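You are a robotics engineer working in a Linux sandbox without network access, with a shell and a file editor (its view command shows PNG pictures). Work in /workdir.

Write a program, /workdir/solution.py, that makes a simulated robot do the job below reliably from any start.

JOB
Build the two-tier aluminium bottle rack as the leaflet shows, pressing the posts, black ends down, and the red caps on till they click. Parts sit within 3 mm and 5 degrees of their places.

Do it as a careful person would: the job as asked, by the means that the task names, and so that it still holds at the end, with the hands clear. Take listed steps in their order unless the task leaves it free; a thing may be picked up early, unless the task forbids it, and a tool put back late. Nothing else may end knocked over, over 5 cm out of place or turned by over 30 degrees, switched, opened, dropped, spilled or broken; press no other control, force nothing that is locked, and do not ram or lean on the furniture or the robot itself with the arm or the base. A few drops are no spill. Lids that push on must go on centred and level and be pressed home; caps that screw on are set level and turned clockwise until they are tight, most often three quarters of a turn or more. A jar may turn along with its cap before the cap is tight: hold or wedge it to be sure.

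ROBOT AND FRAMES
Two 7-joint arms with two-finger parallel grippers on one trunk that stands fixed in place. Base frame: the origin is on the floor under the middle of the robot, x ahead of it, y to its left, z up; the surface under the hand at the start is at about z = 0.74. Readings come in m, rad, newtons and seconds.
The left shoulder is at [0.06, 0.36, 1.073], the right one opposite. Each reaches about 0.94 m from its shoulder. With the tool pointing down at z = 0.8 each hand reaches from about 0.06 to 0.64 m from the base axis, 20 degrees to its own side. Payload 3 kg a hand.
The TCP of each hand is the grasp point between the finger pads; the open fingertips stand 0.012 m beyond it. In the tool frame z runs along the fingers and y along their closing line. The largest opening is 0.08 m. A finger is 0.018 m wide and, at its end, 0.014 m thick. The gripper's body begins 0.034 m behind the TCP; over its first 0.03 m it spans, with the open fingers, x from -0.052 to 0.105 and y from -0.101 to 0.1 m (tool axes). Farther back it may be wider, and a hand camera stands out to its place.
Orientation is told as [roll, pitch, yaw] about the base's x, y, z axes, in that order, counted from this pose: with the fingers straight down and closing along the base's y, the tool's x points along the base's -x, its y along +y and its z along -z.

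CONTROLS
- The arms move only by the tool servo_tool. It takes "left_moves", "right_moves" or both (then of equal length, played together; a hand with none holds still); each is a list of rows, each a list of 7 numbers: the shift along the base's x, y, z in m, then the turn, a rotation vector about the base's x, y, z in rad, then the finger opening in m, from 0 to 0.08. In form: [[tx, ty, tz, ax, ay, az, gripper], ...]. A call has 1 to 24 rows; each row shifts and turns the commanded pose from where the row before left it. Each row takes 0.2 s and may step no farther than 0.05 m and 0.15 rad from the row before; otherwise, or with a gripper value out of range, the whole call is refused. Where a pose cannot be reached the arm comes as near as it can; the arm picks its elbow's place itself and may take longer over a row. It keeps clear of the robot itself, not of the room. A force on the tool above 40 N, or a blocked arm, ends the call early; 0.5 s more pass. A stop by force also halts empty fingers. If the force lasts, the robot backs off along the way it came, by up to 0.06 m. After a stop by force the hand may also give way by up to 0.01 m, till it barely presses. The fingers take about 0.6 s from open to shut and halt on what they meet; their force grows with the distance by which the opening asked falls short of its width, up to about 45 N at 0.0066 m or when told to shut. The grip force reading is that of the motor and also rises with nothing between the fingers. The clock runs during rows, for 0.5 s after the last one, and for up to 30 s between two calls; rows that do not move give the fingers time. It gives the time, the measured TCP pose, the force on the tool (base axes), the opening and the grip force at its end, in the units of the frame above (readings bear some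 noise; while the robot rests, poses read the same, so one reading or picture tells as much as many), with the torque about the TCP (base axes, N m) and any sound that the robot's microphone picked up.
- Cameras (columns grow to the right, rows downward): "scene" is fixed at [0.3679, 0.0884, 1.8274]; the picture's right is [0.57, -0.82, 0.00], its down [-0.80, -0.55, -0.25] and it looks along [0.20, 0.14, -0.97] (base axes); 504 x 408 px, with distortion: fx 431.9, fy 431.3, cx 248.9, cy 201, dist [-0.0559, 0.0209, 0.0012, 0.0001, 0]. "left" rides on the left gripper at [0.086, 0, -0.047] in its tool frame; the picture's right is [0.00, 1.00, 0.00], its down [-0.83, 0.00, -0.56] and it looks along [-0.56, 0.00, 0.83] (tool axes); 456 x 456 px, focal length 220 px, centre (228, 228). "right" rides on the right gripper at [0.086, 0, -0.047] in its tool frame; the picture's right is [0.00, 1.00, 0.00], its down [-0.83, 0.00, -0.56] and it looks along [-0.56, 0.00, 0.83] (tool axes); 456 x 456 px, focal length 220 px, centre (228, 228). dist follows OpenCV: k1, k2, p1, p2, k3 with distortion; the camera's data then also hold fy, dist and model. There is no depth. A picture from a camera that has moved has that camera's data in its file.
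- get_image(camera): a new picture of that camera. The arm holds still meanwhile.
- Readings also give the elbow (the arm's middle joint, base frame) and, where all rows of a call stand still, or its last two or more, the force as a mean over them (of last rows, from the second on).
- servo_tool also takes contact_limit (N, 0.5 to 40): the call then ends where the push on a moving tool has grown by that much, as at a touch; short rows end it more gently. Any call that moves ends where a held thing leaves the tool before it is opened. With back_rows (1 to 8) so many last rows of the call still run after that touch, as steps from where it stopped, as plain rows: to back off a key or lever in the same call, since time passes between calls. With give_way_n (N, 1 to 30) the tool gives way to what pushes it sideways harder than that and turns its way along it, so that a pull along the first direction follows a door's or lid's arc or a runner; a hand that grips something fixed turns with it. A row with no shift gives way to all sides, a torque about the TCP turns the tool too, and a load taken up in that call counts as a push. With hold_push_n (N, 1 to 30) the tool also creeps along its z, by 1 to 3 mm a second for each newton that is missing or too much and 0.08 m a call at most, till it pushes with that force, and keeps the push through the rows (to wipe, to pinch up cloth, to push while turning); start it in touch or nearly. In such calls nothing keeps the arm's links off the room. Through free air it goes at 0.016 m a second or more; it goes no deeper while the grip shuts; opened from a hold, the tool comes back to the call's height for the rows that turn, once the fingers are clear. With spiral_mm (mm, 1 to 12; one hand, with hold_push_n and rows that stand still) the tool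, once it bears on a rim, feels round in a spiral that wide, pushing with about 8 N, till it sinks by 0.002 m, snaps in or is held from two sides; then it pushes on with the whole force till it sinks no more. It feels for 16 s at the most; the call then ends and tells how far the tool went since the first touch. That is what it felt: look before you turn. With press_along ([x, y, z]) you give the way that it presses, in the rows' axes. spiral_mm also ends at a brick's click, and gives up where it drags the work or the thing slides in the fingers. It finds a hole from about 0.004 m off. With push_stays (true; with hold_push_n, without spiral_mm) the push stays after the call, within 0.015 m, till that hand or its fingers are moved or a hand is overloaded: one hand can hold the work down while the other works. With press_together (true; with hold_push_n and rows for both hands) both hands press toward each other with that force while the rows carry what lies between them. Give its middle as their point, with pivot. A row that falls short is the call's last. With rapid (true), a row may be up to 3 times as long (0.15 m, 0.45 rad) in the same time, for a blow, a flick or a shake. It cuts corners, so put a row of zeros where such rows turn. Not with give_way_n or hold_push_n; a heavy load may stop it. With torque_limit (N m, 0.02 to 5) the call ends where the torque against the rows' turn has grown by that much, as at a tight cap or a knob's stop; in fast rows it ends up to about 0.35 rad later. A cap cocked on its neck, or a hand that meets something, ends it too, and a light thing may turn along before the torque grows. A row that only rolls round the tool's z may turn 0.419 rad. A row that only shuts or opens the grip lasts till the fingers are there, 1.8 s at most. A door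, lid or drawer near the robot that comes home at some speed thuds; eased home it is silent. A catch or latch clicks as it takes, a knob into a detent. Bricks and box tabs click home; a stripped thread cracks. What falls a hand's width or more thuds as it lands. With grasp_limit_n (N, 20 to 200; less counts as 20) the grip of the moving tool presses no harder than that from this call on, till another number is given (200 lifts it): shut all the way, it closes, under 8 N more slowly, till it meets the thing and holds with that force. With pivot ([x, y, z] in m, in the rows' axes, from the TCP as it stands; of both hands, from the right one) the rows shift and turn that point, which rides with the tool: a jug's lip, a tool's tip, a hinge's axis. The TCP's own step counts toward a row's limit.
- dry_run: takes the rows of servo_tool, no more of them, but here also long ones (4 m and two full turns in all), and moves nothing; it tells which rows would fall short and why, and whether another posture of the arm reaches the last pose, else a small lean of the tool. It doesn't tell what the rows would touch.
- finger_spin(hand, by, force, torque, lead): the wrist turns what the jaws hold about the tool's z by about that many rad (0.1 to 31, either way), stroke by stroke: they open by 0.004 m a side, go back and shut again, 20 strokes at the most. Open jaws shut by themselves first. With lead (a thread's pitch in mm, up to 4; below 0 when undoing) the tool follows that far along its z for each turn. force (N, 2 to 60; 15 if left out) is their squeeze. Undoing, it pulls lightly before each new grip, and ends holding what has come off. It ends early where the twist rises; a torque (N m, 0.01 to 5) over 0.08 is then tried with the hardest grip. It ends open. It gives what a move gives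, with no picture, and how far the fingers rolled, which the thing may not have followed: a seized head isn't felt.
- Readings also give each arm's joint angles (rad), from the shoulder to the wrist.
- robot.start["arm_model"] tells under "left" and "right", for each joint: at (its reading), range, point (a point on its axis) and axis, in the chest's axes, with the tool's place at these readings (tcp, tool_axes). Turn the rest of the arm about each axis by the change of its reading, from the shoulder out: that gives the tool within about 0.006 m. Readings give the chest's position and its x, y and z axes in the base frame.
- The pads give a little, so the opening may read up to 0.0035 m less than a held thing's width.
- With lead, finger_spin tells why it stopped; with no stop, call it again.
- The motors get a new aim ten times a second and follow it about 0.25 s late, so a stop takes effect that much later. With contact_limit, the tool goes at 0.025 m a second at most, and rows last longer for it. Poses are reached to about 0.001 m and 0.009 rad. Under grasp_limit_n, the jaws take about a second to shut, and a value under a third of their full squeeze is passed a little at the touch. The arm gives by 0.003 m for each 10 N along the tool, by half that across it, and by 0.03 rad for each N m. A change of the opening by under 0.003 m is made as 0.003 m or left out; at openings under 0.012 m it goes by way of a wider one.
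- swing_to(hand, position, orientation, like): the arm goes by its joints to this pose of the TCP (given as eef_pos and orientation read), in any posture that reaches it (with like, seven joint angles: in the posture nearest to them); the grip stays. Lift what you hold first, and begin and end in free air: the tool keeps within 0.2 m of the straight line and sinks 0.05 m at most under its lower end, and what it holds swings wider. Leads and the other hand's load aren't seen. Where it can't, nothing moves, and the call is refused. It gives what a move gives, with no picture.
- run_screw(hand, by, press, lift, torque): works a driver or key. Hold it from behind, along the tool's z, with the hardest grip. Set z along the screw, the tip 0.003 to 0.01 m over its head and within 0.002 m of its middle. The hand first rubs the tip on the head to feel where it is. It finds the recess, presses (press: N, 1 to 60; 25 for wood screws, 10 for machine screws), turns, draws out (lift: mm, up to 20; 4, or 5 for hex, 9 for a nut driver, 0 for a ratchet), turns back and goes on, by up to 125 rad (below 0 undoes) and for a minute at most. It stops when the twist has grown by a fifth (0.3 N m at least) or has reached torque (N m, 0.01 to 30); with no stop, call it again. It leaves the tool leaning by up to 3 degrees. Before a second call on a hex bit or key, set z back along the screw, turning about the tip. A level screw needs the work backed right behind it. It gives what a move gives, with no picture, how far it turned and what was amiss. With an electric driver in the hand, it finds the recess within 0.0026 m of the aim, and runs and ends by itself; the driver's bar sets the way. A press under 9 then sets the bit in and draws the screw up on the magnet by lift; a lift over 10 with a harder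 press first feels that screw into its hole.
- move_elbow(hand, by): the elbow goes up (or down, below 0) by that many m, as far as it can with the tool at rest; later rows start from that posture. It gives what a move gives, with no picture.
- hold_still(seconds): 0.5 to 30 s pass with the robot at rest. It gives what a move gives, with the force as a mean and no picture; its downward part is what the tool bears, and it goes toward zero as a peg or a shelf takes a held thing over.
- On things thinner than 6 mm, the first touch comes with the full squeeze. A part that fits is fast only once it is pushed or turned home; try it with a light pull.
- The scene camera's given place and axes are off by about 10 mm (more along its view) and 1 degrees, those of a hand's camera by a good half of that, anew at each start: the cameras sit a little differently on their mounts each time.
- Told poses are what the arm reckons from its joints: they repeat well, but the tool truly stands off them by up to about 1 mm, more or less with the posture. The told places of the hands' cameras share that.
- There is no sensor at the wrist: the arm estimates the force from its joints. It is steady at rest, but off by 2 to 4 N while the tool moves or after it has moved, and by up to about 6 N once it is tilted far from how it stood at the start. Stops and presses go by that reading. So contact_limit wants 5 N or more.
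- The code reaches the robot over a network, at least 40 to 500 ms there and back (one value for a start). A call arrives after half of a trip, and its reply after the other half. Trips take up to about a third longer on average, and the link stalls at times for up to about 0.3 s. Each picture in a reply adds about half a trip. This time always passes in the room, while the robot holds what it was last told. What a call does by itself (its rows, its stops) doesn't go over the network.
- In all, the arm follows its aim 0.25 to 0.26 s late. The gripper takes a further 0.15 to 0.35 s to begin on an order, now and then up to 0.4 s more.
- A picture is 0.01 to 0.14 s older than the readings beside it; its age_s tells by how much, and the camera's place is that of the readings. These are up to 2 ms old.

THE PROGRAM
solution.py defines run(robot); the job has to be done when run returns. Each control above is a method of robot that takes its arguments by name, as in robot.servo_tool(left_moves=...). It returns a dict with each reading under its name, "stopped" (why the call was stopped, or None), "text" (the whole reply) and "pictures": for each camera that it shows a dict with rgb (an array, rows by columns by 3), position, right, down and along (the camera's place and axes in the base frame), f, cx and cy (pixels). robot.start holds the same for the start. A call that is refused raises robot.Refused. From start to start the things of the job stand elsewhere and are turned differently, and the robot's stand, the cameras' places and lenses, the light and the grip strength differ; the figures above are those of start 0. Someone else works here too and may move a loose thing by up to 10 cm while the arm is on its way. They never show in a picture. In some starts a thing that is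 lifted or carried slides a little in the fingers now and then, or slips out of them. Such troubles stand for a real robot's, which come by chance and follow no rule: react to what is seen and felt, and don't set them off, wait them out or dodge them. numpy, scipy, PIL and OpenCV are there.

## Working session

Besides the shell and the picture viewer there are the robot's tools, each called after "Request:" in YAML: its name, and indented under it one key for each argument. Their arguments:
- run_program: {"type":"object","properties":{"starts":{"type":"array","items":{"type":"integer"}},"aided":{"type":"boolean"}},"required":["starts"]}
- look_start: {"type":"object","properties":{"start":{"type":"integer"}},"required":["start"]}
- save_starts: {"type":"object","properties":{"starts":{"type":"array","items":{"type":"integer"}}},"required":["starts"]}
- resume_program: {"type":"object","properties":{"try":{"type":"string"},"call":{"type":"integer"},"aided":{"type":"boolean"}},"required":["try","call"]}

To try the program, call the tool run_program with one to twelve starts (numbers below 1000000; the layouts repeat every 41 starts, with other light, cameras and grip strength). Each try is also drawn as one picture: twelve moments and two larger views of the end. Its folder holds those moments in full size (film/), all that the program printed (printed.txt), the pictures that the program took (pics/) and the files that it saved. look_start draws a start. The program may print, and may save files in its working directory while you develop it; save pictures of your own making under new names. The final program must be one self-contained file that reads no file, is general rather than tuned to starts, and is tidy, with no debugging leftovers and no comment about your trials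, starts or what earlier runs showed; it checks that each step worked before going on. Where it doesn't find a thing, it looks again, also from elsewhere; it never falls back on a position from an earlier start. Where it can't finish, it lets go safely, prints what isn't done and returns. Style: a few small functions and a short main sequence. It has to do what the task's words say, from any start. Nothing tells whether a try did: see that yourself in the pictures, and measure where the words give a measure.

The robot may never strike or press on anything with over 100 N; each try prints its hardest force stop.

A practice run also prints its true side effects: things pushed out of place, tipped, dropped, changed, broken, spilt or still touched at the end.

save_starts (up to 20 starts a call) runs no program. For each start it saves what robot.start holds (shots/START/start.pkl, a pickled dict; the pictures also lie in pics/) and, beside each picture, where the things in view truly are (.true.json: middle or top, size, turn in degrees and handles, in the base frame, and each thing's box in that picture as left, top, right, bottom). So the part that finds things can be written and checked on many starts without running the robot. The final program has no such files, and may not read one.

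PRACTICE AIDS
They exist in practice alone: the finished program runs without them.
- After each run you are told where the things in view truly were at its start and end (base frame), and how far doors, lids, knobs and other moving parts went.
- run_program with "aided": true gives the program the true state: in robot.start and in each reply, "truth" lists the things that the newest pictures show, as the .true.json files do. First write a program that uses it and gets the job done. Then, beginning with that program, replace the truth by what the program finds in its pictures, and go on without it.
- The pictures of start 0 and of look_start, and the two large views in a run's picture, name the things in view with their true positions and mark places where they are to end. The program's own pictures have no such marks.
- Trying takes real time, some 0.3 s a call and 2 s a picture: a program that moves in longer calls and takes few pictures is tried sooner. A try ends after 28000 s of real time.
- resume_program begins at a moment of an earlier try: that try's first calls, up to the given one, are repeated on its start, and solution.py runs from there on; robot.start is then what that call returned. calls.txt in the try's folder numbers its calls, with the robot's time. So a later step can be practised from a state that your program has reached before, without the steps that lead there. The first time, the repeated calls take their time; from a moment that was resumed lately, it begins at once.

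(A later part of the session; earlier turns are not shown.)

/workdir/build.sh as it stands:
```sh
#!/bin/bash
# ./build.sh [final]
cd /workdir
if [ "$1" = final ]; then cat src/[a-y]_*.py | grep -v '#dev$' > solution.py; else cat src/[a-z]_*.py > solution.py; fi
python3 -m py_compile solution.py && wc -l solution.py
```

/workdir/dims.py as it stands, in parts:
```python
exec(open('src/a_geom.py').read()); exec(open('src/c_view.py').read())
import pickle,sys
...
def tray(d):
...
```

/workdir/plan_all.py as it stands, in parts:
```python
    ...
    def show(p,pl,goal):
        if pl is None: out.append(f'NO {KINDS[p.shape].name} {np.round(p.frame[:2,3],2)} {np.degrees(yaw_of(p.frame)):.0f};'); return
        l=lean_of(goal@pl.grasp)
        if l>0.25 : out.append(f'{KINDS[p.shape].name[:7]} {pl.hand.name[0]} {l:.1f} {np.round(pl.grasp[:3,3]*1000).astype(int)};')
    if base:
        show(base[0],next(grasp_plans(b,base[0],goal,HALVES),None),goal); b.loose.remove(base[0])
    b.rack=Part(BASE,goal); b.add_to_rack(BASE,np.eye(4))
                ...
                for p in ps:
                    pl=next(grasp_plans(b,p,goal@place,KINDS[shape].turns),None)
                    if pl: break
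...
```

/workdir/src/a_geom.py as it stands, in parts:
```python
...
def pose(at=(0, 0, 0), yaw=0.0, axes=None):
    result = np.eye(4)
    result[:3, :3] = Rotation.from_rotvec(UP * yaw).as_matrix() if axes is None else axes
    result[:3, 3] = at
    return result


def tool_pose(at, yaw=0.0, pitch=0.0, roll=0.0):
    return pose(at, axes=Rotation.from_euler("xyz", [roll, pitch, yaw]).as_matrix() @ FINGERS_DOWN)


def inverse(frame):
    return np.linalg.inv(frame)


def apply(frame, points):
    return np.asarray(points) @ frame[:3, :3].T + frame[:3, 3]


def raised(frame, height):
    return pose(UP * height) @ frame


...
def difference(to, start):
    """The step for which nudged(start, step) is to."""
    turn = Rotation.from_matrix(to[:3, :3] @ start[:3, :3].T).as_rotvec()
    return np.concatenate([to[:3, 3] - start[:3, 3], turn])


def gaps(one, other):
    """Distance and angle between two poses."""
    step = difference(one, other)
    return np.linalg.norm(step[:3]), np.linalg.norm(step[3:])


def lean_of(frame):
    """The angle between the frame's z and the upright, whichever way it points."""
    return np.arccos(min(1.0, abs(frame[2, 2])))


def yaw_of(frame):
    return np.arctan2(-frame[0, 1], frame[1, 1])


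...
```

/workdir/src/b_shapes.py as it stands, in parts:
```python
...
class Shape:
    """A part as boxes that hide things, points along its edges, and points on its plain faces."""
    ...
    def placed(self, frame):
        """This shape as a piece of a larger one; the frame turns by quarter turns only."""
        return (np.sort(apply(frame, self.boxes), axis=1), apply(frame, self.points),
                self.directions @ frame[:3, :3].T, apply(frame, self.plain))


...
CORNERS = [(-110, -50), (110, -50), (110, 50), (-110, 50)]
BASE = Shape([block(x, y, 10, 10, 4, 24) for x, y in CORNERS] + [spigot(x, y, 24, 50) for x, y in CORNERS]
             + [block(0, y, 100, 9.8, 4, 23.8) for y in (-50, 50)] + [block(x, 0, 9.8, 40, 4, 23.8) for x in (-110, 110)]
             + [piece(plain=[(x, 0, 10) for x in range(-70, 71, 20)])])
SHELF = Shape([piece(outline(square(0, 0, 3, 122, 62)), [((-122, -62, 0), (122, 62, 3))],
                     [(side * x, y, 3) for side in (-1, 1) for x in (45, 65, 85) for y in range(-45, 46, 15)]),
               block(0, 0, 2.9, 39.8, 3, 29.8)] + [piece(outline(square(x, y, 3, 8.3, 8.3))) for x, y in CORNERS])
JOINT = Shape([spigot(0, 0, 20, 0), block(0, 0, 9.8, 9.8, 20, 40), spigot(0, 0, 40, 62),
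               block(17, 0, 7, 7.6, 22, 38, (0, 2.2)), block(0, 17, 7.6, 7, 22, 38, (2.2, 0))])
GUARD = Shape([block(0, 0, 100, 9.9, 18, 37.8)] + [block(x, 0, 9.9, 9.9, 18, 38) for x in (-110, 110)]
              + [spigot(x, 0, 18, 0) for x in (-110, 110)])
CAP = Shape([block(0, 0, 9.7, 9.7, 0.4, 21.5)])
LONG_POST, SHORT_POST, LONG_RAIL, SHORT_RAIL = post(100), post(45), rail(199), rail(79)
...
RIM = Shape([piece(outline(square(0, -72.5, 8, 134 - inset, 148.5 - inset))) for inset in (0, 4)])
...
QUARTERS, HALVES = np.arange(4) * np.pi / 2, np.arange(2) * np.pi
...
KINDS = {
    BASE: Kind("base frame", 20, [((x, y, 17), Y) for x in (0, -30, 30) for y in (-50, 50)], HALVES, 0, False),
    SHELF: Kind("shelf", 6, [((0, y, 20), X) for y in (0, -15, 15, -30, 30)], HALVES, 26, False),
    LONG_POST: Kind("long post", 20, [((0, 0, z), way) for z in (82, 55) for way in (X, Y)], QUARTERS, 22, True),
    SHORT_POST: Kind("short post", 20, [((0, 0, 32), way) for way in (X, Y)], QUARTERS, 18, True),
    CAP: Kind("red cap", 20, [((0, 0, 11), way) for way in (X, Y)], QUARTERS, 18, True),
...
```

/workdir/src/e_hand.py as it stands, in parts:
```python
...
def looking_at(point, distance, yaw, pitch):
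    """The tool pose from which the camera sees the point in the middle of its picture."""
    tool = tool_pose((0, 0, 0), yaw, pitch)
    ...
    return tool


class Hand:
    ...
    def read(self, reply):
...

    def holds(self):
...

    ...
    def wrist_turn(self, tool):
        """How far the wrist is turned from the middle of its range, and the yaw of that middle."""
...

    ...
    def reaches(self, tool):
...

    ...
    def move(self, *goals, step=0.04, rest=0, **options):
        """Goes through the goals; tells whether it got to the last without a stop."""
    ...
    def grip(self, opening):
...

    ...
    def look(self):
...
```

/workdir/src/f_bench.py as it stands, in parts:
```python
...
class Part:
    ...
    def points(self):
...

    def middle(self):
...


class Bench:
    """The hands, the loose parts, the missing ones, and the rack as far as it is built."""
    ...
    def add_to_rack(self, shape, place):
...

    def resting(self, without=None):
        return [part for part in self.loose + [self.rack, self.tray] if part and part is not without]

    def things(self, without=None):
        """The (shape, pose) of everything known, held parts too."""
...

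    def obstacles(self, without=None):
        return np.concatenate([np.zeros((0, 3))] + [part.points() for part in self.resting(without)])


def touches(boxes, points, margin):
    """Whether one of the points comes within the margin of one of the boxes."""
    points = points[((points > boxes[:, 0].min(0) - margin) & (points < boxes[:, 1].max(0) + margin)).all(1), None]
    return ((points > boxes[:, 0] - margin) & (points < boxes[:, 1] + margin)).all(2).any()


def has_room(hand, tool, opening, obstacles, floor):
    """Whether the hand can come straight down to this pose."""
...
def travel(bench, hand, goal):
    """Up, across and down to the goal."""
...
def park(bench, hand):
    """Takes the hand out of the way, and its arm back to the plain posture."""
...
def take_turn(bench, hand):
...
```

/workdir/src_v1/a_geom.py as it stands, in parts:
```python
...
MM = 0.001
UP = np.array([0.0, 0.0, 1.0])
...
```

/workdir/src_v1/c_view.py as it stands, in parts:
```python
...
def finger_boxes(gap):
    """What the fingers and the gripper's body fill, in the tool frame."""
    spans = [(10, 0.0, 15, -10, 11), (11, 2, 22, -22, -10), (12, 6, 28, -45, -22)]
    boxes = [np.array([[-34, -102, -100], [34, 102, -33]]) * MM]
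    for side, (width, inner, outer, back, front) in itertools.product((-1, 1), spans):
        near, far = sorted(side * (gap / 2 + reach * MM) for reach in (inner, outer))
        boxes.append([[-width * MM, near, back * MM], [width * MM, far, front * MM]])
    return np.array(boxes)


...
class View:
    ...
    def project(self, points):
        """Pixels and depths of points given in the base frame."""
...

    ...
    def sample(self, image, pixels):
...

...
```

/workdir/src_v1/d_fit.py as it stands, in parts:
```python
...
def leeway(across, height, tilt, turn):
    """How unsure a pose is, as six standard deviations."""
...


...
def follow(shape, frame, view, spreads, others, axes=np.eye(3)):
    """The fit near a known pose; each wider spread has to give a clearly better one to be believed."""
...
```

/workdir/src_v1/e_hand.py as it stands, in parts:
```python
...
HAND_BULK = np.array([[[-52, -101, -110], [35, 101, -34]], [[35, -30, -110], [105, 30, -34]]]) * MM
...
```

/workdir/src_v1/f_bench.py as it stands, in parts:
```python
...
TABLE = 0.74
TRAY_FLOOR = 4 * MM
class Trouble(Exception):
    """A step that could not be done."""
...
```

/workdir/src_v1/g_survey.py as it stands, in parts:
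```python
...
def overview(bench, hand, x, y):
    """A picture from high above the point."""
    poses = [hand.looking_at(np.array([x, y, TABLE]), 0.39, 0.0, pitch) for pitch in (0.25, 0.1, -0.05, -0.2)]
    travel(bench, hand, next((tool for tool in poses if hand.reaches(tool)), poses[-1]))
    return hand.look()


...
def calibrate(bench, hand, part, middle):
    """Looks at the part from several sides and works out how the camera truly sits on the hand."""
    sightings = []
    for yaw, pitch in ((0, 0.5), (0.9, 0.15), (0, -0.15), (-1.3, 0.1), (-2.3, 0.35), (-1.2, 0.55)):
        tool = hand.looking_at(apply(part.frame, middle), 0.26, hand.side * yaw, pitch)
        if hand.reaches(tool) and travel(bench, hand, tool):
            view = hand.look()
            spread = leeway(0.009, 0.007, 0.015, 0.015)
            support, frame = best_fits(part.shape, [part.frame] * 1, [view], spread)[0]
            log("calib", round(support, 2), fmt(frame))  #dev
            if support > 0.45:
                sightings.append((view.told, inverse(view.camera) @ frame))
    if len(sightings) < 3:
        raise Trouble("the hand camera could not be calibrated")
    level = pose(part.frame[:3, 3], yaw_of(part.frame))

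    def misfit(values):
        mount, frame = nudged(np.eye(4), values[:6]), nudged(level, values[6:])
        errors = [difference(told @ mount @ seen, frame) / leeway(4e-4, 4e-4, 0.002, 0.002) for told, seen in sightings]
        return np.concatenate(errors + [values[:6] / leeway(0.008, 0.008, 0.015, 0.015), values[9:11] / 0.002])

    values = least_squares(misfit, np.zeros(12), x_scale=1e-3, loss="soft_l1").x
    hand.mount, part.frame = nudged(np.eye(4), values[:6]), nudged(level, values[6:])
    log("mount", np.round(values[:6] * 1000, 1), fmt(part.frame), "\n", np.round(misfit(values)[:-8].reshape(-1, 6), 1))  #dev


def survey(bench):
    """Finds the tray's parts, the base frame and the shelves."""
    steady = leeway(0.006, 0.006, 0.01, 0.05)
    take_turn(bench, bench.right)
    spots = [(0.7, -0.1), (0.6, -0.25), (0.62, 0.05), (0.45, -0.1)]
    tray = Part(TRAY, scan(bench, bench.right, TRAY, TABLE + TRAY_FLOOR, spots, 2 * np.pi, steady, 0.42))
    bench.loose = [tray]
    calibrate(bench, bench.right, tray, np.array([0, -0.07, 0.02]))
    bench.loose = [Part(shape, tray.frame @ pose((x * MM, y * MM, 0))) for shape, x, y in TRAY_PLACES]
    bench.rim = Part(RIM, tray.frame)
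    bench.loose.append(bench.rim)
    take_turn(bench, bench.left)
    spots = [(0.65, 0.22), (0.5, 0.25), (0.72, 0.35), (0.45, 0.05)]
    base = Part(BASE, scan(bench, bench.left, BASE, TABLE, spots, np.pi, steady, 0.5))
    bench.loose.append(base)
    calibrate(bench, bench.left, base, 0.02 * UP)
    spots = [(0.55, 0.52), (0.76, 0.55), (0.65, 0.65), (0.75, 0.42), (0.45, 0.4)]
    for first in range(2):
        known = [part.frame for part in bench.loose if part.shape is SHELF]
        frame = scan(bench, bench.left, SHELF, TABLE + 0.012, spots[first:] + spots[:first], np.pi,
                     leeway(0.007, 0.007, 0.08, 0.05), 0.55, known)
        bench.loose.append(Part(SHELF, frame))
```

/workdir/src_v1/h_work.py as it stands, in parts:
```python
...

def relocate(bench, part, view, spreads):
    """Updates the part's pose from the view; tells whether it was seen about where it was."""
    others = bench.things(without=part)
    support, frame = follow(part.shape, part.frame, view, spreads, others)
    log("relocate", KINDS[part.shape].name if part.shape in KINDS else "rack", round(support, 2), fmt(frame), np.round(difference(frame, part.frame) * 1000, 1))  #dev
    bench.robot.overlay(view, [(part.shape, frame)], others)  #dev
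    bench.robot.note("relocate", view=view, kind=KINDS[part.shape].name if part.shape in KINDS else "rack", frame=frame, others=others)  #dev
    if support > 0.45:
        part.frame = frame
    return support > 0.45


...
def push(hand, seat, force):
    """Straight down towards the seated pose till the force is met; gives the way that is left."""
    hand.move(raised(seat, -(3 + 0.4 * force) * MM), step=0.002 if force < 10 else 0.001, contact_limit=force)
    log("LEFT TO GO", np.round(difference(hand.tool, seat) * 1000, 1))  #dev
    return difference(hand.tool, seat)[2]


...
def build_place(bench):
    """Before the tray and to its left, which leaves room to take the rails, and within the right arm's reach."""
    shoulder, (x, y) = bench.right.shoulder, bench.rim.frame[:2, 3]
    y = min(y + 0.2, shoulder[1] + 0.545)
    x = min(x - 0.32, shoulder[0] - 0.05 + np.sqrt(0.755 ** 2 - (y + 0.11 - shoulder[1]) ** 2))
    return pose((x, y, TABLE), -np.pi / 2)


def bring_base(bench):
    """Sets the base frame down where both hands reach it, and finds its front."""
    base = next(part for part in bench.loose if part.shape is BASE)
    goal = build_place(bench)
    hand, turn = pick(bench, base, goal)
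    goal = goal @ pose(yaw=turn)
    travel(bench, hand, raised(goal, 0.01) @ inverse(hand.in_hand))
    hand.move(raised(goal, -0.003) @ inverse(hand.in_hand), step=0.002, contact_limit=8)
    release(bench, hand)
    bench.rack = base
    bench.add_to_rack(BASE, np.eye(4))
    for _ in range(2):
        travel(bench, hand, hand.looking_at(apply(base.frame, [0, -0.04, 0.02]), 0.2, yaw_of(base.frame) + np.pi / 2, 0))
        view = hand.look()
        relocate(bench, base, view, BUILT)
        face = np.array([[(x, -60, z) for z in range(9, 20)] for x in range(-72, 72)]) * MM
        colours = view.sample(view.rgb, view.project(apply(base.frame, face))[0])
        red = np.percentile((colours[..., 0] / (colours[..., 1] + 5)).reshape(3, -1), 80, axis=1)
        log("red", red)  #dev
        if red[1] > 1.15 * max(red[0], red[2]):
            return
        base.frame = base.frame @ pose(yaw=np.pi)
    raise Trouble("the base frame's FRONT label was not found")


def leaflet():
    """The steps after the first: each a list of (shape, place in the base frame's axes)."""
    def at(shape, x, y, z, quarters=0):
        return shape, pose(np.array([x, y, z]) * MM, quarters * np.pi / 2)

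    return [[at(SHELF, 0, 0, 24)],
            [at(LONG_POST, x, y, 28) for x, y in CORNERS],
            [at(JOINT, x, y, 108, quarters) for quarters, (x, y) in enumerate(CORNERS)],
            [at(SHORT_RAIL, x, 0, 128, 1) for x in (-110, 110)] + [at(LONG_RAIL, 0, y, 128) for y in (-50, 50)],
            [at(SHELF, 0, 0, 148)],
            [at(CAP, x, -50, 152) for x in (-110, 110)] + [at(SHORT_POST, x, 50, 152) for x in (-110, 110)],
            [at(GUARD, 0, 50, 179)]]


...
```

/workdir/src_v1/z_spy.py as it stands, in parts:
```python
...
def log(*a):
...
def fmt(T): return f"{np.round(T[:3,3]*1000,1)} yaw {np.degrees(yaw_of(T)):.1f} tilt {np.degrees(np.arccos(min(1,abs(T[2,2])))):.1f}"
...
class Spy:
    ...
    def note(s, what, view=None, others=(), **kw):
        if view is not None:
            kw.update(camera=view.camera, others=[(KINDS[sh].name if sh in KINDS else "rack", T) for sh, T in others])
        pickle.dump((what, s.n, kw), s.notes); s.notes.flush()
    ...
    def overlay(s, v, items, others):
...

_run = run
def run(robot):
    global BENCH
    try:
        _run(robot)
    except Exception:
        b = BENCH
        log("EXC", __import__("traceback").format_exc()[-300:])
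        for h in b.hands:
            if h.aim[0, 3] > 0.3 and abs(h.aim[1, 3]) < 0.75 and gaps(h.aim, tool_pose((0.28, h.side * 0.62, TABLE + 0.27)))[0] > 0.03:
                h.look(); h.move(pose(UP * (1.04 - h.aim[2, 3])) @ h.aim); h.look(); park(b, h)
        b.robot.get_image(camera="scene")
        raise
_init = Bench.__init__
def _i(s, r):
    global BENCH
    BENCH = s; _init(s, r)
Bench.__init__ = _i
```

```bash
cd /workdir && python3 - <<'E'
s=open('src/c_view.py').read()
s=s.replace("spans = [(10, 0.0, 15, -10, 11), (11, 2, 22, -22, -10), (12, 6, 28, -45, -22)]","spans = [(10, 0, 15, -10, 11), (10, 0, 18, -15, -10), (11, 2, 22, -22, -15), (12, 6, 28, -45, -22)]")
open('src/c_view.py','w').write(s)
s=open('src/g_survey.py').read()
s=s.replace("hand.looking_at(","looking_at(").replace("TABLE + TRAY_FLOOR","TABLE + 4 * MM")
s=s.replace('''    bench.rim = Part(RIM, tray.frame)
    bench.loose.append(bench.rim)
''','''    bench.tray = Part(RIM, tray.frame)
''')
s=s.replace("if hand.reaches(tool) and travel(bench, hand, tool):\n","if hand.reaches(tool):\n            travel(bench, hand, tool)\n").replace("[part.frame] * 1","[part.frame]")
open('src/g_survey.py','w').write(s)
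s=open('src/f_bench.py').read()
s=s.replace('''    def resting(self''','''    def lose(self, part):
        if part in self.loose:
            self.loose.remove(part)
        self.missing.append(part)

    def resting(self''')
s=s.replace('''for part in self.resting(without)])

''','''for part in self.resting(without)])

    def leaflet_stand(self):
        """Points on the room that the leaflet takes, leaning behind the tray and to its left."""
        x, y = self.tray.frame[:2, 3]
        return np.array([(x + 0.14 + 0.2 * up, y + along, TABLE + up)
                         for up in np.arange(0, 0.3, 0.02) for along in np.arange(0, 0.48, 0.02)])

''')
open('src/f_bench.py','w').write(s)
E
cat > src/h_plan.py <<'E'

# ---------------------------------------------------------------- choosing a grasp

# grasp: the tool in the part's frame once it is held; skew: how the hand rolls off that to reach far
Plan = namedtuple("Plan", "cost hand grasp skew goal opening")


def grasps(part):
    """Tool poses in the part's frame that come from above as it now lies, each with a cost."""
    upright = part.frame[2, :3]
    for rank, (at, closing) in enumerate(KINDS[part.shape].grips):
        if abs(upright @ closing) > 0.75:
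            continue
        top = max((side * axis for axis in (X, Y, Z) for side in (1, -1) if not axis @ closing), key=upright.dot)
        for across, pitch in itertools.product((closing, -closing), np.arange(-8, 13) / 10):
            axes = np.array([np.cross(top, across), across, -top]).T @ Rotation.from_rotvec(Y * pitch).as_matrix()
            for lift in (0, 5.5, 8.5, 12):
                yield 0.1 * rank + 0.05 * lift, pose((np.array(at) + lift * top) * MM, axes=axes)


def grasp_plans(bench, part, goals):
    """The grasps with reach and room at the part and at one of the goals, the plainest first."""
    obstacles = np.vstack([bench.obstacles(without=part), bench.leaflet_stand()])
    rolls = np.arange(-3, 4) / 10 if part.shape is SHELF else [0]
    skews = [pose(axes=Rotation.from_rotvec(X * roll).as_matrix()) for roll in rolls]
    plans = []
    for (cost, grasp), skew, goal in itertools.product(grasps(part), skews, goals):
        ends = part.frame @ grasp @ skew, goal @ grasp
        if max(tool[2, 2] for tool in ends) < -0.3:
            cost += 10 * max(map(lean_of, ends)) + 40 * lean_of(skew) + sum(0.3 * abs(yaw_of(tool)) for tool in ends)
            plans += [Plan(cost + 1.5 * (hand.side > 0) + sum(0.2 * abs(hand.wrist_turn(tool)[0]) for tool in ends),
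                           hand, grasp, skew, goal, 0) for hand in bench.hands]
    for plan in sorted(plans, key=lambda plan: plan.cost):
        ends = part.frame @ plan.grasp @ plan.skew, plan.goal @ plan.grasp
        if (not all(plan.hand.reaches(raised(tool, lift)) for tool in ends for lift in (0, 0.06))
                or touches(HAND_BULK, apply(inverse(plan.grasp), part.shape.points), 3 * MM)):
            continue
        floors = [apply(frame, part.shape.points)[:, 2].min() for frame in (part.frame, plan.goal)]
        for opening in (KINDS[part.shape].width + np.array([14, 9])) * MM:
            if all(has_room(plan.hand, tool, opening, obstacles, floor) for tool, floor in zip(ends, floors)):
                yield plan._replace(opening=opening)
                break


def alike(shape, frame):
    """The poses in which the part looks the same as in this one."""
    return [frame @ pose(yaw=turn) for turn in KINDS[shape].turns]

E
cat > src/i_work.py <<'E'

# ---------------------------------------------------------------- taking and setting down

STANDING = [leeway(0.002, 0.0005, 0.003, 0.02), leeway(0.007, 0.0005, 0.003, 0.06), leeway(0.006, 0.001, 0.1, 0.1)]
LEANING = [leeway(0.002, 0.003, 0.03, 0.02), leeway(0.007, 0.004, 0.06, 0.05)]
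BUILT = [leeway(0.002, 0.001, 0.002, 0.012), leeway(0.006, 0.001, 0.002, 0.05)]
HELD = [np.array([across, 0.001, down, 0.006, swing, 0.008])
        for across, down, swing in ((0.003, 0.0003, 0.012), (0.003, 0.002, 0.05), (0.007, 0.005, 0.15))]
SEEN = 0.45


def relocate(bench, part, view, spreads):
    """Updates the part's pose from the view; tells whether it was seen about where it was."""
    others = bench.things(without=part)
    support, frame = follow(part.shape, part.frame, view, spreads, others)
    log("relocate", KINDS[part.shape].name if part.shape in KINDS else "rack", round(support, 2), fmt(frame), np.round(difference(frame, part.frame) * 1000, 1))  #dev
    bench.robot.overlay(view, [(part.shape, frame)], others)  #dev
    bench.robot.note("relocate", view=view, kind=KINDS[part.shape].name if part.shape in KINDS else "rack", frame=frame, others=others)  #dev
    if support > SEEN:
        part.frame = frame
    return support > SEEN


def check_hold(bench, hand, view):
    """Updates how the part sits in the fingers; tells whether it was seen there."""
    part, axes = hand.part, hand.tool[:3, :3]
    others = bench.things(without=part)
    pivot = pose(hand.in_hand[:3, :3].T @ hand.in_hand[:3, 3])
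    shape, frame = Shape([part.shape.placed(pivot)]), hand.tool @ hand.in_hand @ inverse(pivot)
    support, found = follow(shape, frame, view, HELD, others, axes)
    log("hold", round(support, 2), np.round(np.kron(np.eye(2), axes.T) @ difference(found, frame) * 1000, 1))  #dev
    bench.robot.overlay(view, [(shape, found)], others)  #dev
    bench.robot.note("hold", view=view, kind=KINDS[part.shape].name, frame=found @ pivot, others=others)  #dev
    if support > SEEN:
        hand.in_hand = inverse(hand.tool) @ found @ pivot
    return support > SEEN


def approach(bench, part, goals):
    """Brings a hand over the part and looks at it, till a grasp stands; gives that plan."""
    for _ in range(4):
        plan = next(grasp_plans(bench, part, goals), None)
        if not plan:
            break
        hand, tool = plan.hand, part.frame @ plan.grasp @ plan.skew
        log("PICK", KINDS[part.shape].name, hand.name, fmt(plan.grasp), round(lean_of(plan.skew), 1), plan.opening)  #dev
        take_turn(bench, hand)
        hand.opening = plan.opening
        travel(bench, hand, raised(tool, 0.045))
        if not relocate(bench, part, hand.look(), LEANING if part.shape is SHELF else STANDING):
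            bench.lose(part)
            raise Trouble(f"the {KINDS[part.shape].name} is not where it was")
        if gaps(part.frame @ plan.grasp @ plan.skew, tool)[0] < 0.004:
            return plan
    raise Trouble(f"no way to take the {KINDS[part.shape].name}")


def pick(bench, part, goals):
    """Takes the part up for one of the goals; gives the hand and that goal."""
    plan, kind = approach(bench, part, goals), KINDS[part.shape]
    hand, tool = plan.hand, part.frame @ plan.grasp @ plan.skew
    hand.go(raised(tool, 0.03))
    if hand.move(tool, step=0.005, contact_limit=8) or gaps(hand.tool, tool)[0] < 0.003:
        hand.grip(0)
    if abs(hand.gap - kind.width * MM) > (3 + 20 * lean_of(plan.skew)) * MM:
        hand.grip(plan.opening)
        hand.go(raised(hand.aim, 0.05), step=0.015)
        bench.lose(part)
        raise Trouble(f"the fingers missed the {kind.name}")
    bench.loose.remove(part)
    hand.part, hand.in_hand = part, plan.skew @ inverse(hand.tool) @ part.frame
    if lean_of(plan.skew):
        hand.in_hand = inverse(plan.grasp)
    hand.go(raised(hand.aim, 0.025 + 0.13 * lean_of(plan.skew)), step=0.008)
    check_hold(bench, hand, hand.look())
    return hand, plan.goal


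def release(bench, hand):
    """Opens the fingers and draws them off; gives the part, which counts as loose."""
    part, hand.part = hand.part, None
    part.frame = hand.tool @ hand.in_hand
    bench.loose.append(part)
    hand.grip((KINDS[part.shape].width + 12) * MM)
    hand.go(raised(hand.aim, 0.05), step=0.015)
    return part


def push(hand, tool, force):
    """Straight down to this pose, or till the force is met; gives the way that is left."""
    hand.move(raised(tool, -(4 + 0.5 * force) * MM), step=0.002 if force < 10 else 0.001, contact_limit=force)
    log("LEFT TO GO", np.round(difference(hand.tool, tool) * 1000, 1))  #dev
    return difference(hand.tool, tool)[2]


def set_down(bench, hand, goal):
    travel(bench, hand, raised(goal, 0.03) @ inverse(hand.in_hand))
    check_hold(bench, hand, hand.look())
    hand.go(raised(goal, 0.015) @ inverse(hand.in_hand))
    push(hand, goal @ inverse(hand.in_hand), 6)
    return release(bench, hand)


# ---------------------------------------------------------------- building

def line_up(bench, hand, place, height):
    """Holds the part over its place, and looks at both."""
    tool = raised(bench.rack.frame @ place, height) @ inverse(hand.in_hand)
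    hides_rack = hand.part.shape is SHELF
    if hides_rack and height > 0.05:
        tool = raised(tool, 0.075) @ pose((-0.07, 0, 0))
    if gaps(tool, hand.tool)[0] > 0.05:
        travel(bench, hand, tool)
    else:
        hand.go(tool)
    view = hand.look()
    check_hold(bench, hand, view)
    if (height > 0.05 or not hides_rack) and not relocate(bench, bench.rack, view, BUILT):
        raise Trouble("the rack is not where it was")


def insert(bench, hand, place):
    """Lowers the held part home; where it catches, it lifts it, looks again and feels round."""
    kind = KINDS[hand.part.shape]
    line_up(bench, hand, place, (kind.entry + 40) * MM)
    hand.sounds = ""
    for attempt in range(4):
        line_up(bench, hand, place, (kind.entry + 8) * MM)
        seat = bench.rack.frame @ place @ inverse(hand.in_hand)
        hand.go(raised(seat, (kind.entry + 3) * MM), raised(seat, (kind.entry + 3) * MM))
        left = push(hand, seat, 8)
        if left > kind.entry * MM / 2 and attempt:
            hand.move(hand.aim, rest=2, hold_push_n=12, spiral_mm=3 + attempt, press_along=[0, 0, -1])
            hand.aim = hand.tool
            left = difference(hand.tool, seat)[2]
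        if left > 1.5 * MM or kind.clicks and "snap" not in hand.sounds:
            left = push(hand, seat, 15)
        if left < (6 if kind.clicks else 2.5) * MM:
            return
        hand.go(raised(hand.aim, (kind.entry + 8) * MM - left), step=0.005)
    raise Trouble(f"the {kind.name} would not go in")


def press_home(bench, hand, part):
    """Presses on the part's top with the shut fingers till it clicks."""
    top = apply(part.frame, Z * part.shape.points[:, 2].max())
    tool = tool_pose(top + 0.012 * UP, yaw_of(hand.aim))
    hand.go(raised(tool, 0.02))
    hand.grip(0.004)
    hand.go(raised(tool, 0.006))
    for force in (18, 27, 36):
        push(hand, tool, force)
        if "snap" in hand.sounds:
            break
    hand.go(raised(tool, 0.02), step=0.01)
    hand.grip(0.032)


def fit(bench, shape, place):
    """Fetches a part of this shape and puts it in its place, given in the rack's frame."""
    goals = alike(shape, bench.rack.frame @ place)
    parts = sorted((part for part in bench.loose if part.shape is shape), key=lambda part: part.frame[0, 3])
    part = next((part for part in parts if next(grasp_plans(bench, part, goals), None)), parts[0])
    hand, goal = pick(bench, part, goals)
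    place = min(alike(shape, place), key=lambda place: gaps(bench.rack.frame @ place, goal)[1])
    insert(bench, hand, place)
    release(bench, hand)
    part.frame = bench.rack.frame @ place
    if KINDS[shape].clicks and "snap" not in hand.sounds:
        press_home(bench, hand, part)
    view = hand.look()
    relocate(bench, bench.rack, view, BUILT)
    relocate(bench, part, view, [leeway(0.001, 0.001, 0.02, 0.02)])
    log("PLACED", KINDS[shape].name, np.round(difference(part.frame, bench.rack.frame @ place) * 1000, 1), repr(hand.sounds))  #dev
    bench.loose.remove(part)
    bench.add_to_rack(shape, place)


def build_place(bench):
    """Before the tray and to its left, which leaves room to take the rails, and within the right arm's reach."""
    shoulder, (x, y) = bench.right.shoulder, bench.tray.frame[:2, 3]
    y = min(y + 0.2, shoulder[1] + 0.545)
    x = min(x - 0.32, shoulder[0] - 0.05 + np.sqrt(0.755 ** 2 - (y + 0.11 - shoulder[1]) ** 2))
    return pose((x, y, TABLE), -np.pi / 2)


def bring_base(bench):
    """Sets the base frame down where both hands reach it, and finds its front."""
    base = next(part for part in bench.loose if part.shape is BASE)
    hand, goal = pick(bench, base, alike(BASE, build_place(bench)))
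    set_down(bench, hand, goal)
    bench.loose.remove(base)
    bench.rack = base
    bench.add_to_rack(BASE, np.eye(4))
    for _ in range(2):
        travel(bench, hand, looking_at(apply(base.frame, [0, -0.04, 0.02]), 0.2, yaw_of(base.frame) + np.pi / 2, 0))
        view = hand.look()
        relocate(bench, base, view, BUILT)
        face = np.array([[(x, -60, z) for z in range(9, 20)] for x in range(-72, 72)]) * MM
        colours = view.sample(view.rgb, view.project(apply(base.frame, face))[0])
        red = np.percentile((colours[..., 0] / (colours[..., 1] + 5)).reshape(3, -1), 80, axis=1)
        log("red", red)  #dev
        if red[1] > 1.15 * max(red[0], red[2]):
            return
        base.frame = base.frame @ pose(yaw=np.pi)
    raise Trouble("the base frame's FRONT label was not found")


def leaflet():
    """The steps after the first: each a list of (shape, place in the base frame's axes)."""
    def at(shape, x, y, z, quarters=0):
        return shape, pose(np.array([x, y, z]) * MM, quarters * np.pi / 2)

    return [[at(SHELF, 0, 0, 24)],
            [at(LONG_POST, x, y, 28) for x, y in CORNERS],
            [at(JOINT, x, y, 108, quarters) for quarters, (x, y) in enumerate(CORNERS)],
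            [at(SHORT_RAIL, x, 0, 128, 1) for x in (-110, 110)] + [at(LONG_RAIL, 0, y, 128) for y in (-50, 50)],
            [at(SHELF, 0, 0, 148)],
            [at(CAP, x, -50, 152) for x in (-110, 110)] + [at(SHORT_POST, x, 50, 152) for x in (-110, 110)],
            [at(GUARD, 0, 50, 179)]]


def run(robot):
    robot = Spy(robot)  #dev
    bench = Bench(robot)
    survey(bench)
    bring_base(bench)
    for step in leaflet():
        for shape, place in sorted(step, key=lambda item: (KINDS[item[0]].name, -(bench.rack.frame @ item[1])[0, 3])):
            fit(bench, shape, place)
    for hand in bench.hands:
        park(bench, hand)
E
python3 - <<'E'
s=open('/workdir/src/z_spy.py').read()
a=s.index('_run = run')
s=s[:a]+'''_run = run
def run(robot):
    global BENCH
    try:
        _run(robot)
        print("DONE")
    except Exception as e:
        b = BENCH
        log("EXC", __import__("traceback").format_exc()[-600:])
        print("EXC", repr(e)[:80], "call", b.robot.n, "built", len(b.built))
        try:
            for h in b.hands:
                if h.part and not h.holds():
                    h.part.frame = h.tool @ h.in_hand; b.lose(h.part); h.part = None; h.grip(0.05)
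            for p in b.missing:
                c = np.array([*p.middle()[:2], TABLE + 0.02])
                h = b.right if c[1] < 0.25 else b.left
                take_turn(b, h); h.opening = 0.08
                for d, yaw, pitch in ((0.33, 0, 0.35), (0.28, 1.2, 0.2), (0.28, -1.2, 0.2), (0.28, 0, -0.1)):
                    t = looking_at(c, d, yaw, pitch)
                    if h.reaches(t):
                        travel(b, h, t); v = h.look()
                        b.robot.note("seek", view=v, kind=KINDS[p.shape].name, frame=p.frame, others=b.things(), built=[(KINDS[s].name, T) for s, T in b.built])
            for h in b.hands: park(b, h)
        except Exception as e:
            print("EXC2", repr(e)[:80])
_init = Bench.__init__
def _i(s, r):
    global BENCH
    BENCH = s; _init(s, r)
Bench.__init__ = _i
'''
s=s.replace('''(KINDS[sh].name if sh in KINDS else "rack", T)''','''(KINDS[sh].name if sh in KINDS else "rim" if sh is RIM else "rack", T)''')
open('/workdir/src/z_spy.py','w').write(s)
s=open('/workdir/plan_all.py').read()
s=s.replace("grasp_plans(b,base[0],goal,HALVES)","grasp_plans(b,base[0],alike(BASE,goal))").replace("grasp_plans(b,p,goal@place,KINDS[shape].turns)","grasp_plans(b,p,alike(shape,goal@place))")
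s=s.replace("l=lean_of(goal@pl.grasp)","l=lean_of(goal@pl.grasp)+10*lean_of(pl.skew)")
open('/workdir/plan_all.py','w').write(s)
E
(python3 plan_all.py $(seq 0 19) > p1.txt & python3 plan_all.py $(seq 20 39) > p2.txt; wait); cat p1.txt p2.txt | sed 's/  */ /g' | grep ';' | cut -c1-220
```

```text
1 2s long po r 0.3 [ 0 0 82];
2 2s long po r 0.3 [ 0 0 90];
3 2s long po r 0.3 [ 0 0 82];
4 2s long po r 0.3 [ 0 0 90];
5 2s long po r 0.3 [ 0 0 90];
8 2s long po r 0.3 [ 0 0 90]; long po l 0.3 [ 0 0 82];
10 1s long po r 0.3 [ 0 0 82];
12 1s long po l 0.3 [ 0 0 82];
15 2s long po r 0.3 [ 0 0 90];
20 2s long po r 0.3 [ 0 0 90];
22 2s long po r 0.4 [ 0 0 82];
25 2s long po r 0.3 [ 0 0 90];
29 1s long po r 0.3 [ 0 0 90]; short p r 0.3 [ 0 0 38];
30 1s long po r 0.4 [ 0 0 90]; long po r 0.3 [ 0 0 90];
31 2s long po r 0.3 [ 0 0 90]; shelf l 3.0 [ 0 0 32];
37 2s shelf l 1.0 [ 0 0 20];
38 2s long po r 0.4 [ 0 0 90];
```

```bash
cd /workdir && ./build.sh
```

```text
1080 solution.py
```

Request:
run_program:
  starts: [30,31,37,8,29,2]

```text
start 30: the program ran to its end; ended at 748 s after 454 calls; force stops 0; side effects: none; picture: runs/014_start30/film.png
truly, at the start (base frame, m): rack base frame middle [0.661, 0.229, 0.765], turned -179.0 degrees; rack shelf middle [0.557, 0.421, 0.769], turned -164.0 degrees; rack shelf middle [0.802, 0.464, 0.772], turned 93.0 degrees; corner joint middle [0.73, -0.023, 0.775], turned -90.0 degrees; corner joint middle [0.73, -0.085, 0.775], turned -90.0 degrees; corner joint middle [0.73, -0.147, 0.775], turned -90.0 degrees; corner joint middle [0.73, -0.209, 0.775], turned -90.0 degrees; long rail middle [0.63, -0.093, 0.754], turned -90.0 degrees; short rail middle [0.677, -0.033, 0.754], turned -90.0 degrees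; long rail middle [0.583, -0.093, 0.754], turned -90.0 degrees; short rail middle [0.677, -0.153, 0.754], turned -90.0 degrees; back guard rail middle [0.777, -0.115, 0.763], turned -90.0 degrees; long post middle [0.829, -0.002, 0.794], turned -90.0 degrees; long post middle [0.829, -0.047, 0.794], turned -90.0 degrees; long post middle [0.829, -0.092, 0.794], turned -90.0 degrees; long post middle [0.829, -0.137, 0.794], turned -90.0 degrees
truly, at the end (base frame, m): rack base frame middle [0.457, 0.086, 0.765], turned -90.0 degrees; rack shelf middle [0.458, 0.085, 0.779], turned -90.0 degrees; rack shelf middle [0.458, 0.086, 0.903], turned 90.0 degrees; corner joint middle [0.414, 0.189, 0.879], turned -90.0 degrees; corner joint middle [0.415, -0.017, 0.879], turned 0.0 degrees; corner joint middle [0.5, 0.189, 0.879], turned -180.0 degrees; corner joint middle [0.501, -0.017, 0.879], turned 90.0 degrees; long rail middle [0.408, 0.086, 0.878], turned -90.0 degrees; back guard rail middle [0.508, 0.086, 0.938], turned -90.0 degrees; long post middle [0.407, 0.195, 0.818], turned -90.0 degrees; long post middle [0.408, -0.025, 0.818], turned -90.0 degrees; short post middle [0.507, 0.196, 0.915], turned -90.0 degrees; red end cap middle [0.408, 0.196, 0.904], turned -90.0 degrees; short post middle [0.508, -0.024, 0.915], turned -90.0 degrees; red end cap middle [0.408, -0.024, 0.903], turned -90.0 degrees; yellow t-shirt middle [0.643, -0.42, 0.772], its own corners (two of the hem, then the upper outer ends) [[0.564, -0.425, 0.741], [0.636, -0.417, 0.741], [0.693, -0.519, 0.741], [0.588, -0.344, 0.741]], the middle of its top edge [0.727, -0.443, 0.745], 20% lying open
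DONE

start 31: the program ran to its end; ended at 565 s after 333 calls; force stops 0; side effects: none; picture: runs/014_start31/film.png
truly, at the start (base frame, m): rack base frame middle [0.633, 0.301, 0.765], turned -88.0 degrees; rack shelf middle [0.561, 0.614, 0.769], turned 176.0 degrees; rack shelf middle [0.856, 0.634, 0.77], turned -161.0 degrees; corner joint middle [0.71, 0.033, 0.775], turned -88.0 degrees; corner joint middle [0.713, -0.029, 0.775], turned -88.0 degrees; corner joint middle [0.716, -0.091, 0.775], turned -88.0 degrees; corner joint middle [0.718, -0.153, 0.775], turned -88.0 degrees; long rail middle [0.613, -0.042, 0.754], turned -88.0 degrees; short rail middle [0.658, 0.02, 0.754], turned -88.0 degrees; long rail middle [0.566, -0.044, 0.754], turned -88.0 degrees; short rail middle [0.663, -0.1, 0.754], turned -88.0 degrees; back guard rail middle [0.761, -0.057, 0.763], turned -88.0 degrees; long post middle [0.808, 0.057, 0.794], turned -88.0 degrees; long post middle [0.81, 0.012, 0.794], turned -88.0 degrees; long post middle [0.812, -0.033, 0.794], turned -88.0 degrees; long post middle [0.814, -0.078, 0.794], turned -88.0 degrees
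truly, at the end (base frame, m): rack base frame middle [0.441, 0.14, 0.765], turned -90.0 degrees; rack shelf middle [0.442, 0.139, 0.779], turned -90.0 degrees; rack shelf middle [0.856, 0.634, 0.77], turned -161.0 degrees; corner joint middle [0.484, 0.243, 0.879], turned 179.0 degrees; corner joint middle [0.485, 0.038, 0.879], turned 90.0 degrees; corner joint middle [0.398, 0.243, 0.879], turned -89.0 degrees; corner joint middle [0.399, 0.037, 0.879], turned 0.0 degrees; long rail middle [0.392, 0.139, 0.878], turned -90.0 degrees; short rail middle [0.44, 0.251, 0.878], turned -180.0 degrees; long rail middle [0.491, 0.14, 0.878], turned -89.0 degrees; short rail middle [0.442, 0.03, 0.878], turned -179.0 degrees; back guard rail middle [0.761, -0.057, 0.763], turned -88.0 degrees; long post middle [0.492, 0.03, 0.818], turned -90.0 degrees; long post middle [0.491, 0.25, 0.818], turned -89.0 degrees; long post middle [0.392, 0.03, 0.818], turned -90.0 degrees; long post middle [0.391, 0.25, 0.818], turned -90.0 degrees
EXC Trouble('no way to take the shelf') call 330 built 14

start 37: the program ran to its end; ended at 723 s after 458 calls; force stops 0; side effects: none; picture: runs/014_start37/film.png
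truly, at the start (base frame, m): rack base frame middle [0.663, 0.217, 0.765], turned -70.0 degrees; rack shelf middle [0.503, 0.522, 0.768], turned 147.0 degrees; rack shelf middle [0.828, 0.574, 0.768], turned -168.0 degrees; corner joint middle [0.67, 0.016, 0.775], turned -91.0 degrees; corner joint middle [0.669, -0.046, 0.775], turned -91.0 degrees; corner joint middle [0.668, -0.108, 0.775], turned -91.0 degrees; corner joint middle [0.668, -0.17, 0.775], turned -91.0 degrees; long rail middle [0.569, -0.053, 0.754], turned -91.0 degrees; short rail middle [0.617, 0.006, 0.754], turned -91.0 degrees; long rail middle [0.522, -0.052, 0.754], turned -91.0 degrees; short rail middle [0.615, -0.114, 0.754], turned -91.0 degrees; back guard rail middle [0.716, -0.077, 0.763], turned -91.0 degrees; long post middle [0.769, 0.035, 0.794], turned -91.0 degrees; long post middle [0.769, -0.01, 0.794], turned -91.0 degrees; long post middle [0.768, -0.055, 0.794], turned -91.0 degrees; long post middle [0.767, -0.1, 0.794], turned -91.0 degrees
truly, at the end (base frame, m): rack base frame middle [0.395, 0.121, 0.765], turned -90.0 degrees; rack shelf middle [0.396, 0.121, 0.779], turned 90.0 degrees; rack shelf middle [0.396, 0.121, 0.903], turned -90.0 degrees; corner joint middle [0.352, 0.225, 0.879], turned -90.0 degrees; corner joint middle [0.353, 0.018, 0.879], turned 0.0 degrees; corner joint middle [0.438, 0.225, 0.879], turned 180.0 degrees; corner joint middle [0.438, 0.018, 0.879], turned 90.0 degrees; long rail middle [0.346, 0.121, 0.878], turned -90.0 degrees; short rail middle [0.395, 0.232, 0.878], turned -180.0 degrees; back guard rail middle [0.445, 0.121, 0.938], turned -90.0 degrees; long post middle [0.345, 0.231, 0.818], turned -90.0 degrees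; long post middle [0.345, 0.011, 0.818], turned -90.0 degrees; long post middle [0.445, 0.231, 0.818], turned -90.0 degrees; short post middle [0.445, 0.232, 0.915], turned -90.0 degrees; red end cap middle [0.345, 0.232, 0.903], turned -90.0 degrees; short post middle [0.445, 0.011, 0.915], turned -90.0 degrees
DONE

start 8: the program ran to its end; ended at 698 s after 439 calls; force stops 0; side effects: none; picture: runs/014_start8/film.png
truly, at the start (base frame, m): rack base frame middle [0.691, 0.294, 0.765], turned 140.0 degrees; rack shelf middle [0.556, 0.611, 0.768], turned 120.0 degrees; rack shelf middle [0.828, 0.637, 0.77], turned 162.0 degrees; corner joint middle [0.72, 0.068, 0.775], turned -91.0 degrees; corner joint middle [0.719, 0.006, 0.775], turned -91.0 degrees; corner joint middle [0.718, -0.056, 0.775], turned -91.0 degrees; corner joint middle [0.717, -0.118, 0.775], turned -91.0 degrees; long rail middle [0.619, 0.0, 0.754], turned -91.0 degrees; short rail middle [0.667, 0.059, 0.754], turned -91.0 degrees; long rail middle [0.572, 0.001, 0.754], turned -91.0 degrees; short rail middle [0.665, -0.061, 0.754], turned -91.0 degrees; back guard rail middle [0.766, -0.024, 0.763], turned -91.0 degrees; long post middle [0.82, 0.087, 0.794], turned -91.0 degrees; long post middle [0.819, 0.042, 0.794], turned -91.0 degrees; long post middle [0.818, -0.003, 0.794], turned -91.0 degrees; long post middle [0.817, -0.048, 0.794], turned -91.0 degrees
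truly, at the end (base frame, m): rack base frame middle [0.401, 0.179, 0.765], turned 90.0 degrees; rack shelf middle [0.401, 0.179, 0.779], turned 90.0 degrees; rack shelf middle [0.4, 0.18, 0.903], turned -90.0 degrees; corner joint middle [0.357, 0.282, 0.879], turned -90.0 degrees; corner joint middle [0.358, 0.076, 0.879], turned 0.0 degrees; corner joint middle [0.444, 0.076, 0.879], turned 90.0 degrees; long rail middle [0.351, 0.179, 0.878], turned -90.0 degrees; short rail middle [0.4, 0.289, 0.878], turned -180.0 degrees; back guard rail middle [0.766, -0.024, 0.763], turned -91.0 degrees; long post middle [0.351, 0.069, 0.818], turned -90.0 degrees; long post middle [0.351, 0.289, 0.818], turned -91.0 degrees; long post middle [0.451, 0.289, 0.818], turned -90.0 degrees; short post middle [0.373, 0.264, 0.915], turned -90.0 degrees; red end cap middle [0.45, 0.29, 0.903], turned -90.0 degrees; short post middle [0.351, 0.069, 0.915], turned -90.0 degrees; red end cap middle [0.451, 0.069, 0.904], turned -90.0 degrees
EXC Trouble('the short post left the fingers') call 433 built 18

start 29: the program ran to its end; ended at 778 s after 468 calls; force stops 1, the hardest at 40 N; side effects: none; picture: runs/014_start29/film.png
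truly, at the start (base frame, m): rack base frame middle [0.635, 0.328, 0.765], turned -105.0 degrees; rack shelf middle [0.549, 0.612, 0.767], turned -99.0 degrees; rack shelf middle [0.78, 0.683, 0.773], turned -96.0 degrees; corner joint middle [0.713, 0.128, 0.775], turned -89.0 degrees; corner joint middle [0.714, 0.066, 0.775], turned -89.0 degrees; corner joint middle [0.715, 0.004, 0.775], turned -89.0 degrees; corner joint middle [0.717, -0.058, 0.775], turned -89.0 degrees; long rail middle [0.614, 0.056, 0.754], turned -89.0 degrees; short rail middle [0.66, 0.117, 0.754], turned -89.0 degrees; long rail middle [0.567, 0.055, 0.754], turned -89.0 degrees; short rail middle [0.662, -0.003, 0.754], turned -89.0 degrees; back guard rail middle [0.762, 0.037, 0.763], turned -89.0 degrees; long post middle [0.811, 0.151, 0.794], turned -89.0 degrees; long post middle [0.812, 0.106, 0.794], turned -89.0 degrees; long post middle [0.813, 0.061, 0.794], turned -89.0 degrees; long post middle [0.814, 0.016, 0.794], turned -89.0 degrees
truly, at the end (base frame, m): rack base frame middle [0.387, 0.184, 0.765], turned -90.0 degrees; rack shelf middle [0.388, 0.184, 0.779], turned -90.0 degrees; rack shelf middle [0.388, 0.184, 0.903], turned -90.0 degrees; corner joint middle [0.43, 0.287, 0.879], turned 180.0 degrees; corner joint middle [0.43, 0.081, 0.879], turned 90.0 degrees; corner joint middle [0.345, 0.288, 0.879], turned -91.0 degrees; corner joint middle [0.344, 0.081, 0.879], turned -1.0 degrees; long rail middle [0.338, 0.185, 0.878], turned -90.0 degrees; short rail middle [0.388, 0.294, 0.878], turned 180.0 degrees; back guard rail middle [0.437, 0.183, 0.938], turned -90.0 degrees; long post middle [0.438, 0.294, 0.818], turned -90.0 degrees; long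 post middle [0.337, 0.075, 0.818], turned -90.0 degrees; long post middle [0.338, 0.295, 0.818], turned -91.0 degrees; short post middle [0.438, 0.294, 0.915], turned -90.0 degrees; red end cap middle [0.337, 0.075, 0.903], turned -91.0 degrees; short post middle [0.437, 0.074, 0.915], turned -90.0 degrees
DONE

start 2: the program ran to its end; ended at 865 s after 448 calls; force stops 0; side effects: none; picture: runs/014_start2/film.png
truly, at the start (base frame, m): rack base frame middle [0.711, 0.254, 0.765], turned -106.0 degrees; rack shelf middle [0.631, 0.545, 0.773], turned -90.0 degrees; rack shelf middle [0.797, 0.567, 0.773], turned -98.0 degrees; corner joint middle [0.709, 0.02, 0.775], turned -90.0 degrees; corner joint middle [0.709, -0.042, 0.775], turned -90.0 degrees; corner joint middle [0.709, -0.104, 0.775], turned -90.0 degrees; corner joint middle [0.709, -0.166, 0.775], turned -90.0 degrees; long rail middle [0.609, -0.049, 0.754], turned -90.0 degrees; short rail middle [0.656, 0.01, 0.754], turned -90.0 degrees; long rail middle [0.562, -0.049, 0.754], turned -90.0 degrees; short rail middle [0.656, -0.11, 0.754], turned -90.0 degrees; back guard rail middle [0.756, -0.072, 0.763], turned -90.0 degrees; long post middle [0.808, 0.041, 0.794], turned -90.0 degrees; long post middle [0.808, -0.004, 0.794], turned -90.0 degrees; long post middle [0.808, -0.049, 0.794], turned -90.0 degrees; long post middle [0.808, -0.094, 0.794], turned -90.0 degrees
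truly, at the end (base frame, m): rack base frame middle [0.44, 0.125, 0.765], turned -93.0 degrees; rack shelf middle [0.44, 0.125, 0.779], turned -93.0 degrees; rack shelf middle [0.44, 0.125, 0.903], turned -93.0 degrees; corner joint middle [0.392, 0.024, 0.879], turned -3.0 degrees; corner joint middle [0.401, 0.23, 0.879], turned -93.0 degrees; corner joint middle [0.478, 0.02, 0.879], turned 89.0 degrees; corner joint middle [0.487, 0.226, 0.879], turned 178.0 degrees; long rail middle [0.39, 0.128, 0.878], turned -93.0 degrees; back guard rail middle [0.49, 0.123, 0.938], turned -92.0 degrees; long post middle [0.395, 0.237, 0.818], turned -93.0 degrees; long post middle [0.385, 0.017, 0.818], turned -93.0 degrees; long post middle [0.485, 0.013, 0.818], turned -92.0 degrees; short post middle [0.494, 0.232, 0.915], turned -92.0 degrees; red end cap middle [0.395, 0.237, 0.903], turned -93.0 degrees; short post middle [0.485, 0.013, 0.915], turned -91.0 degrees; red end cap middle [0.385, 0.017, 0.903], turned -93.0 degrees
DONE
```

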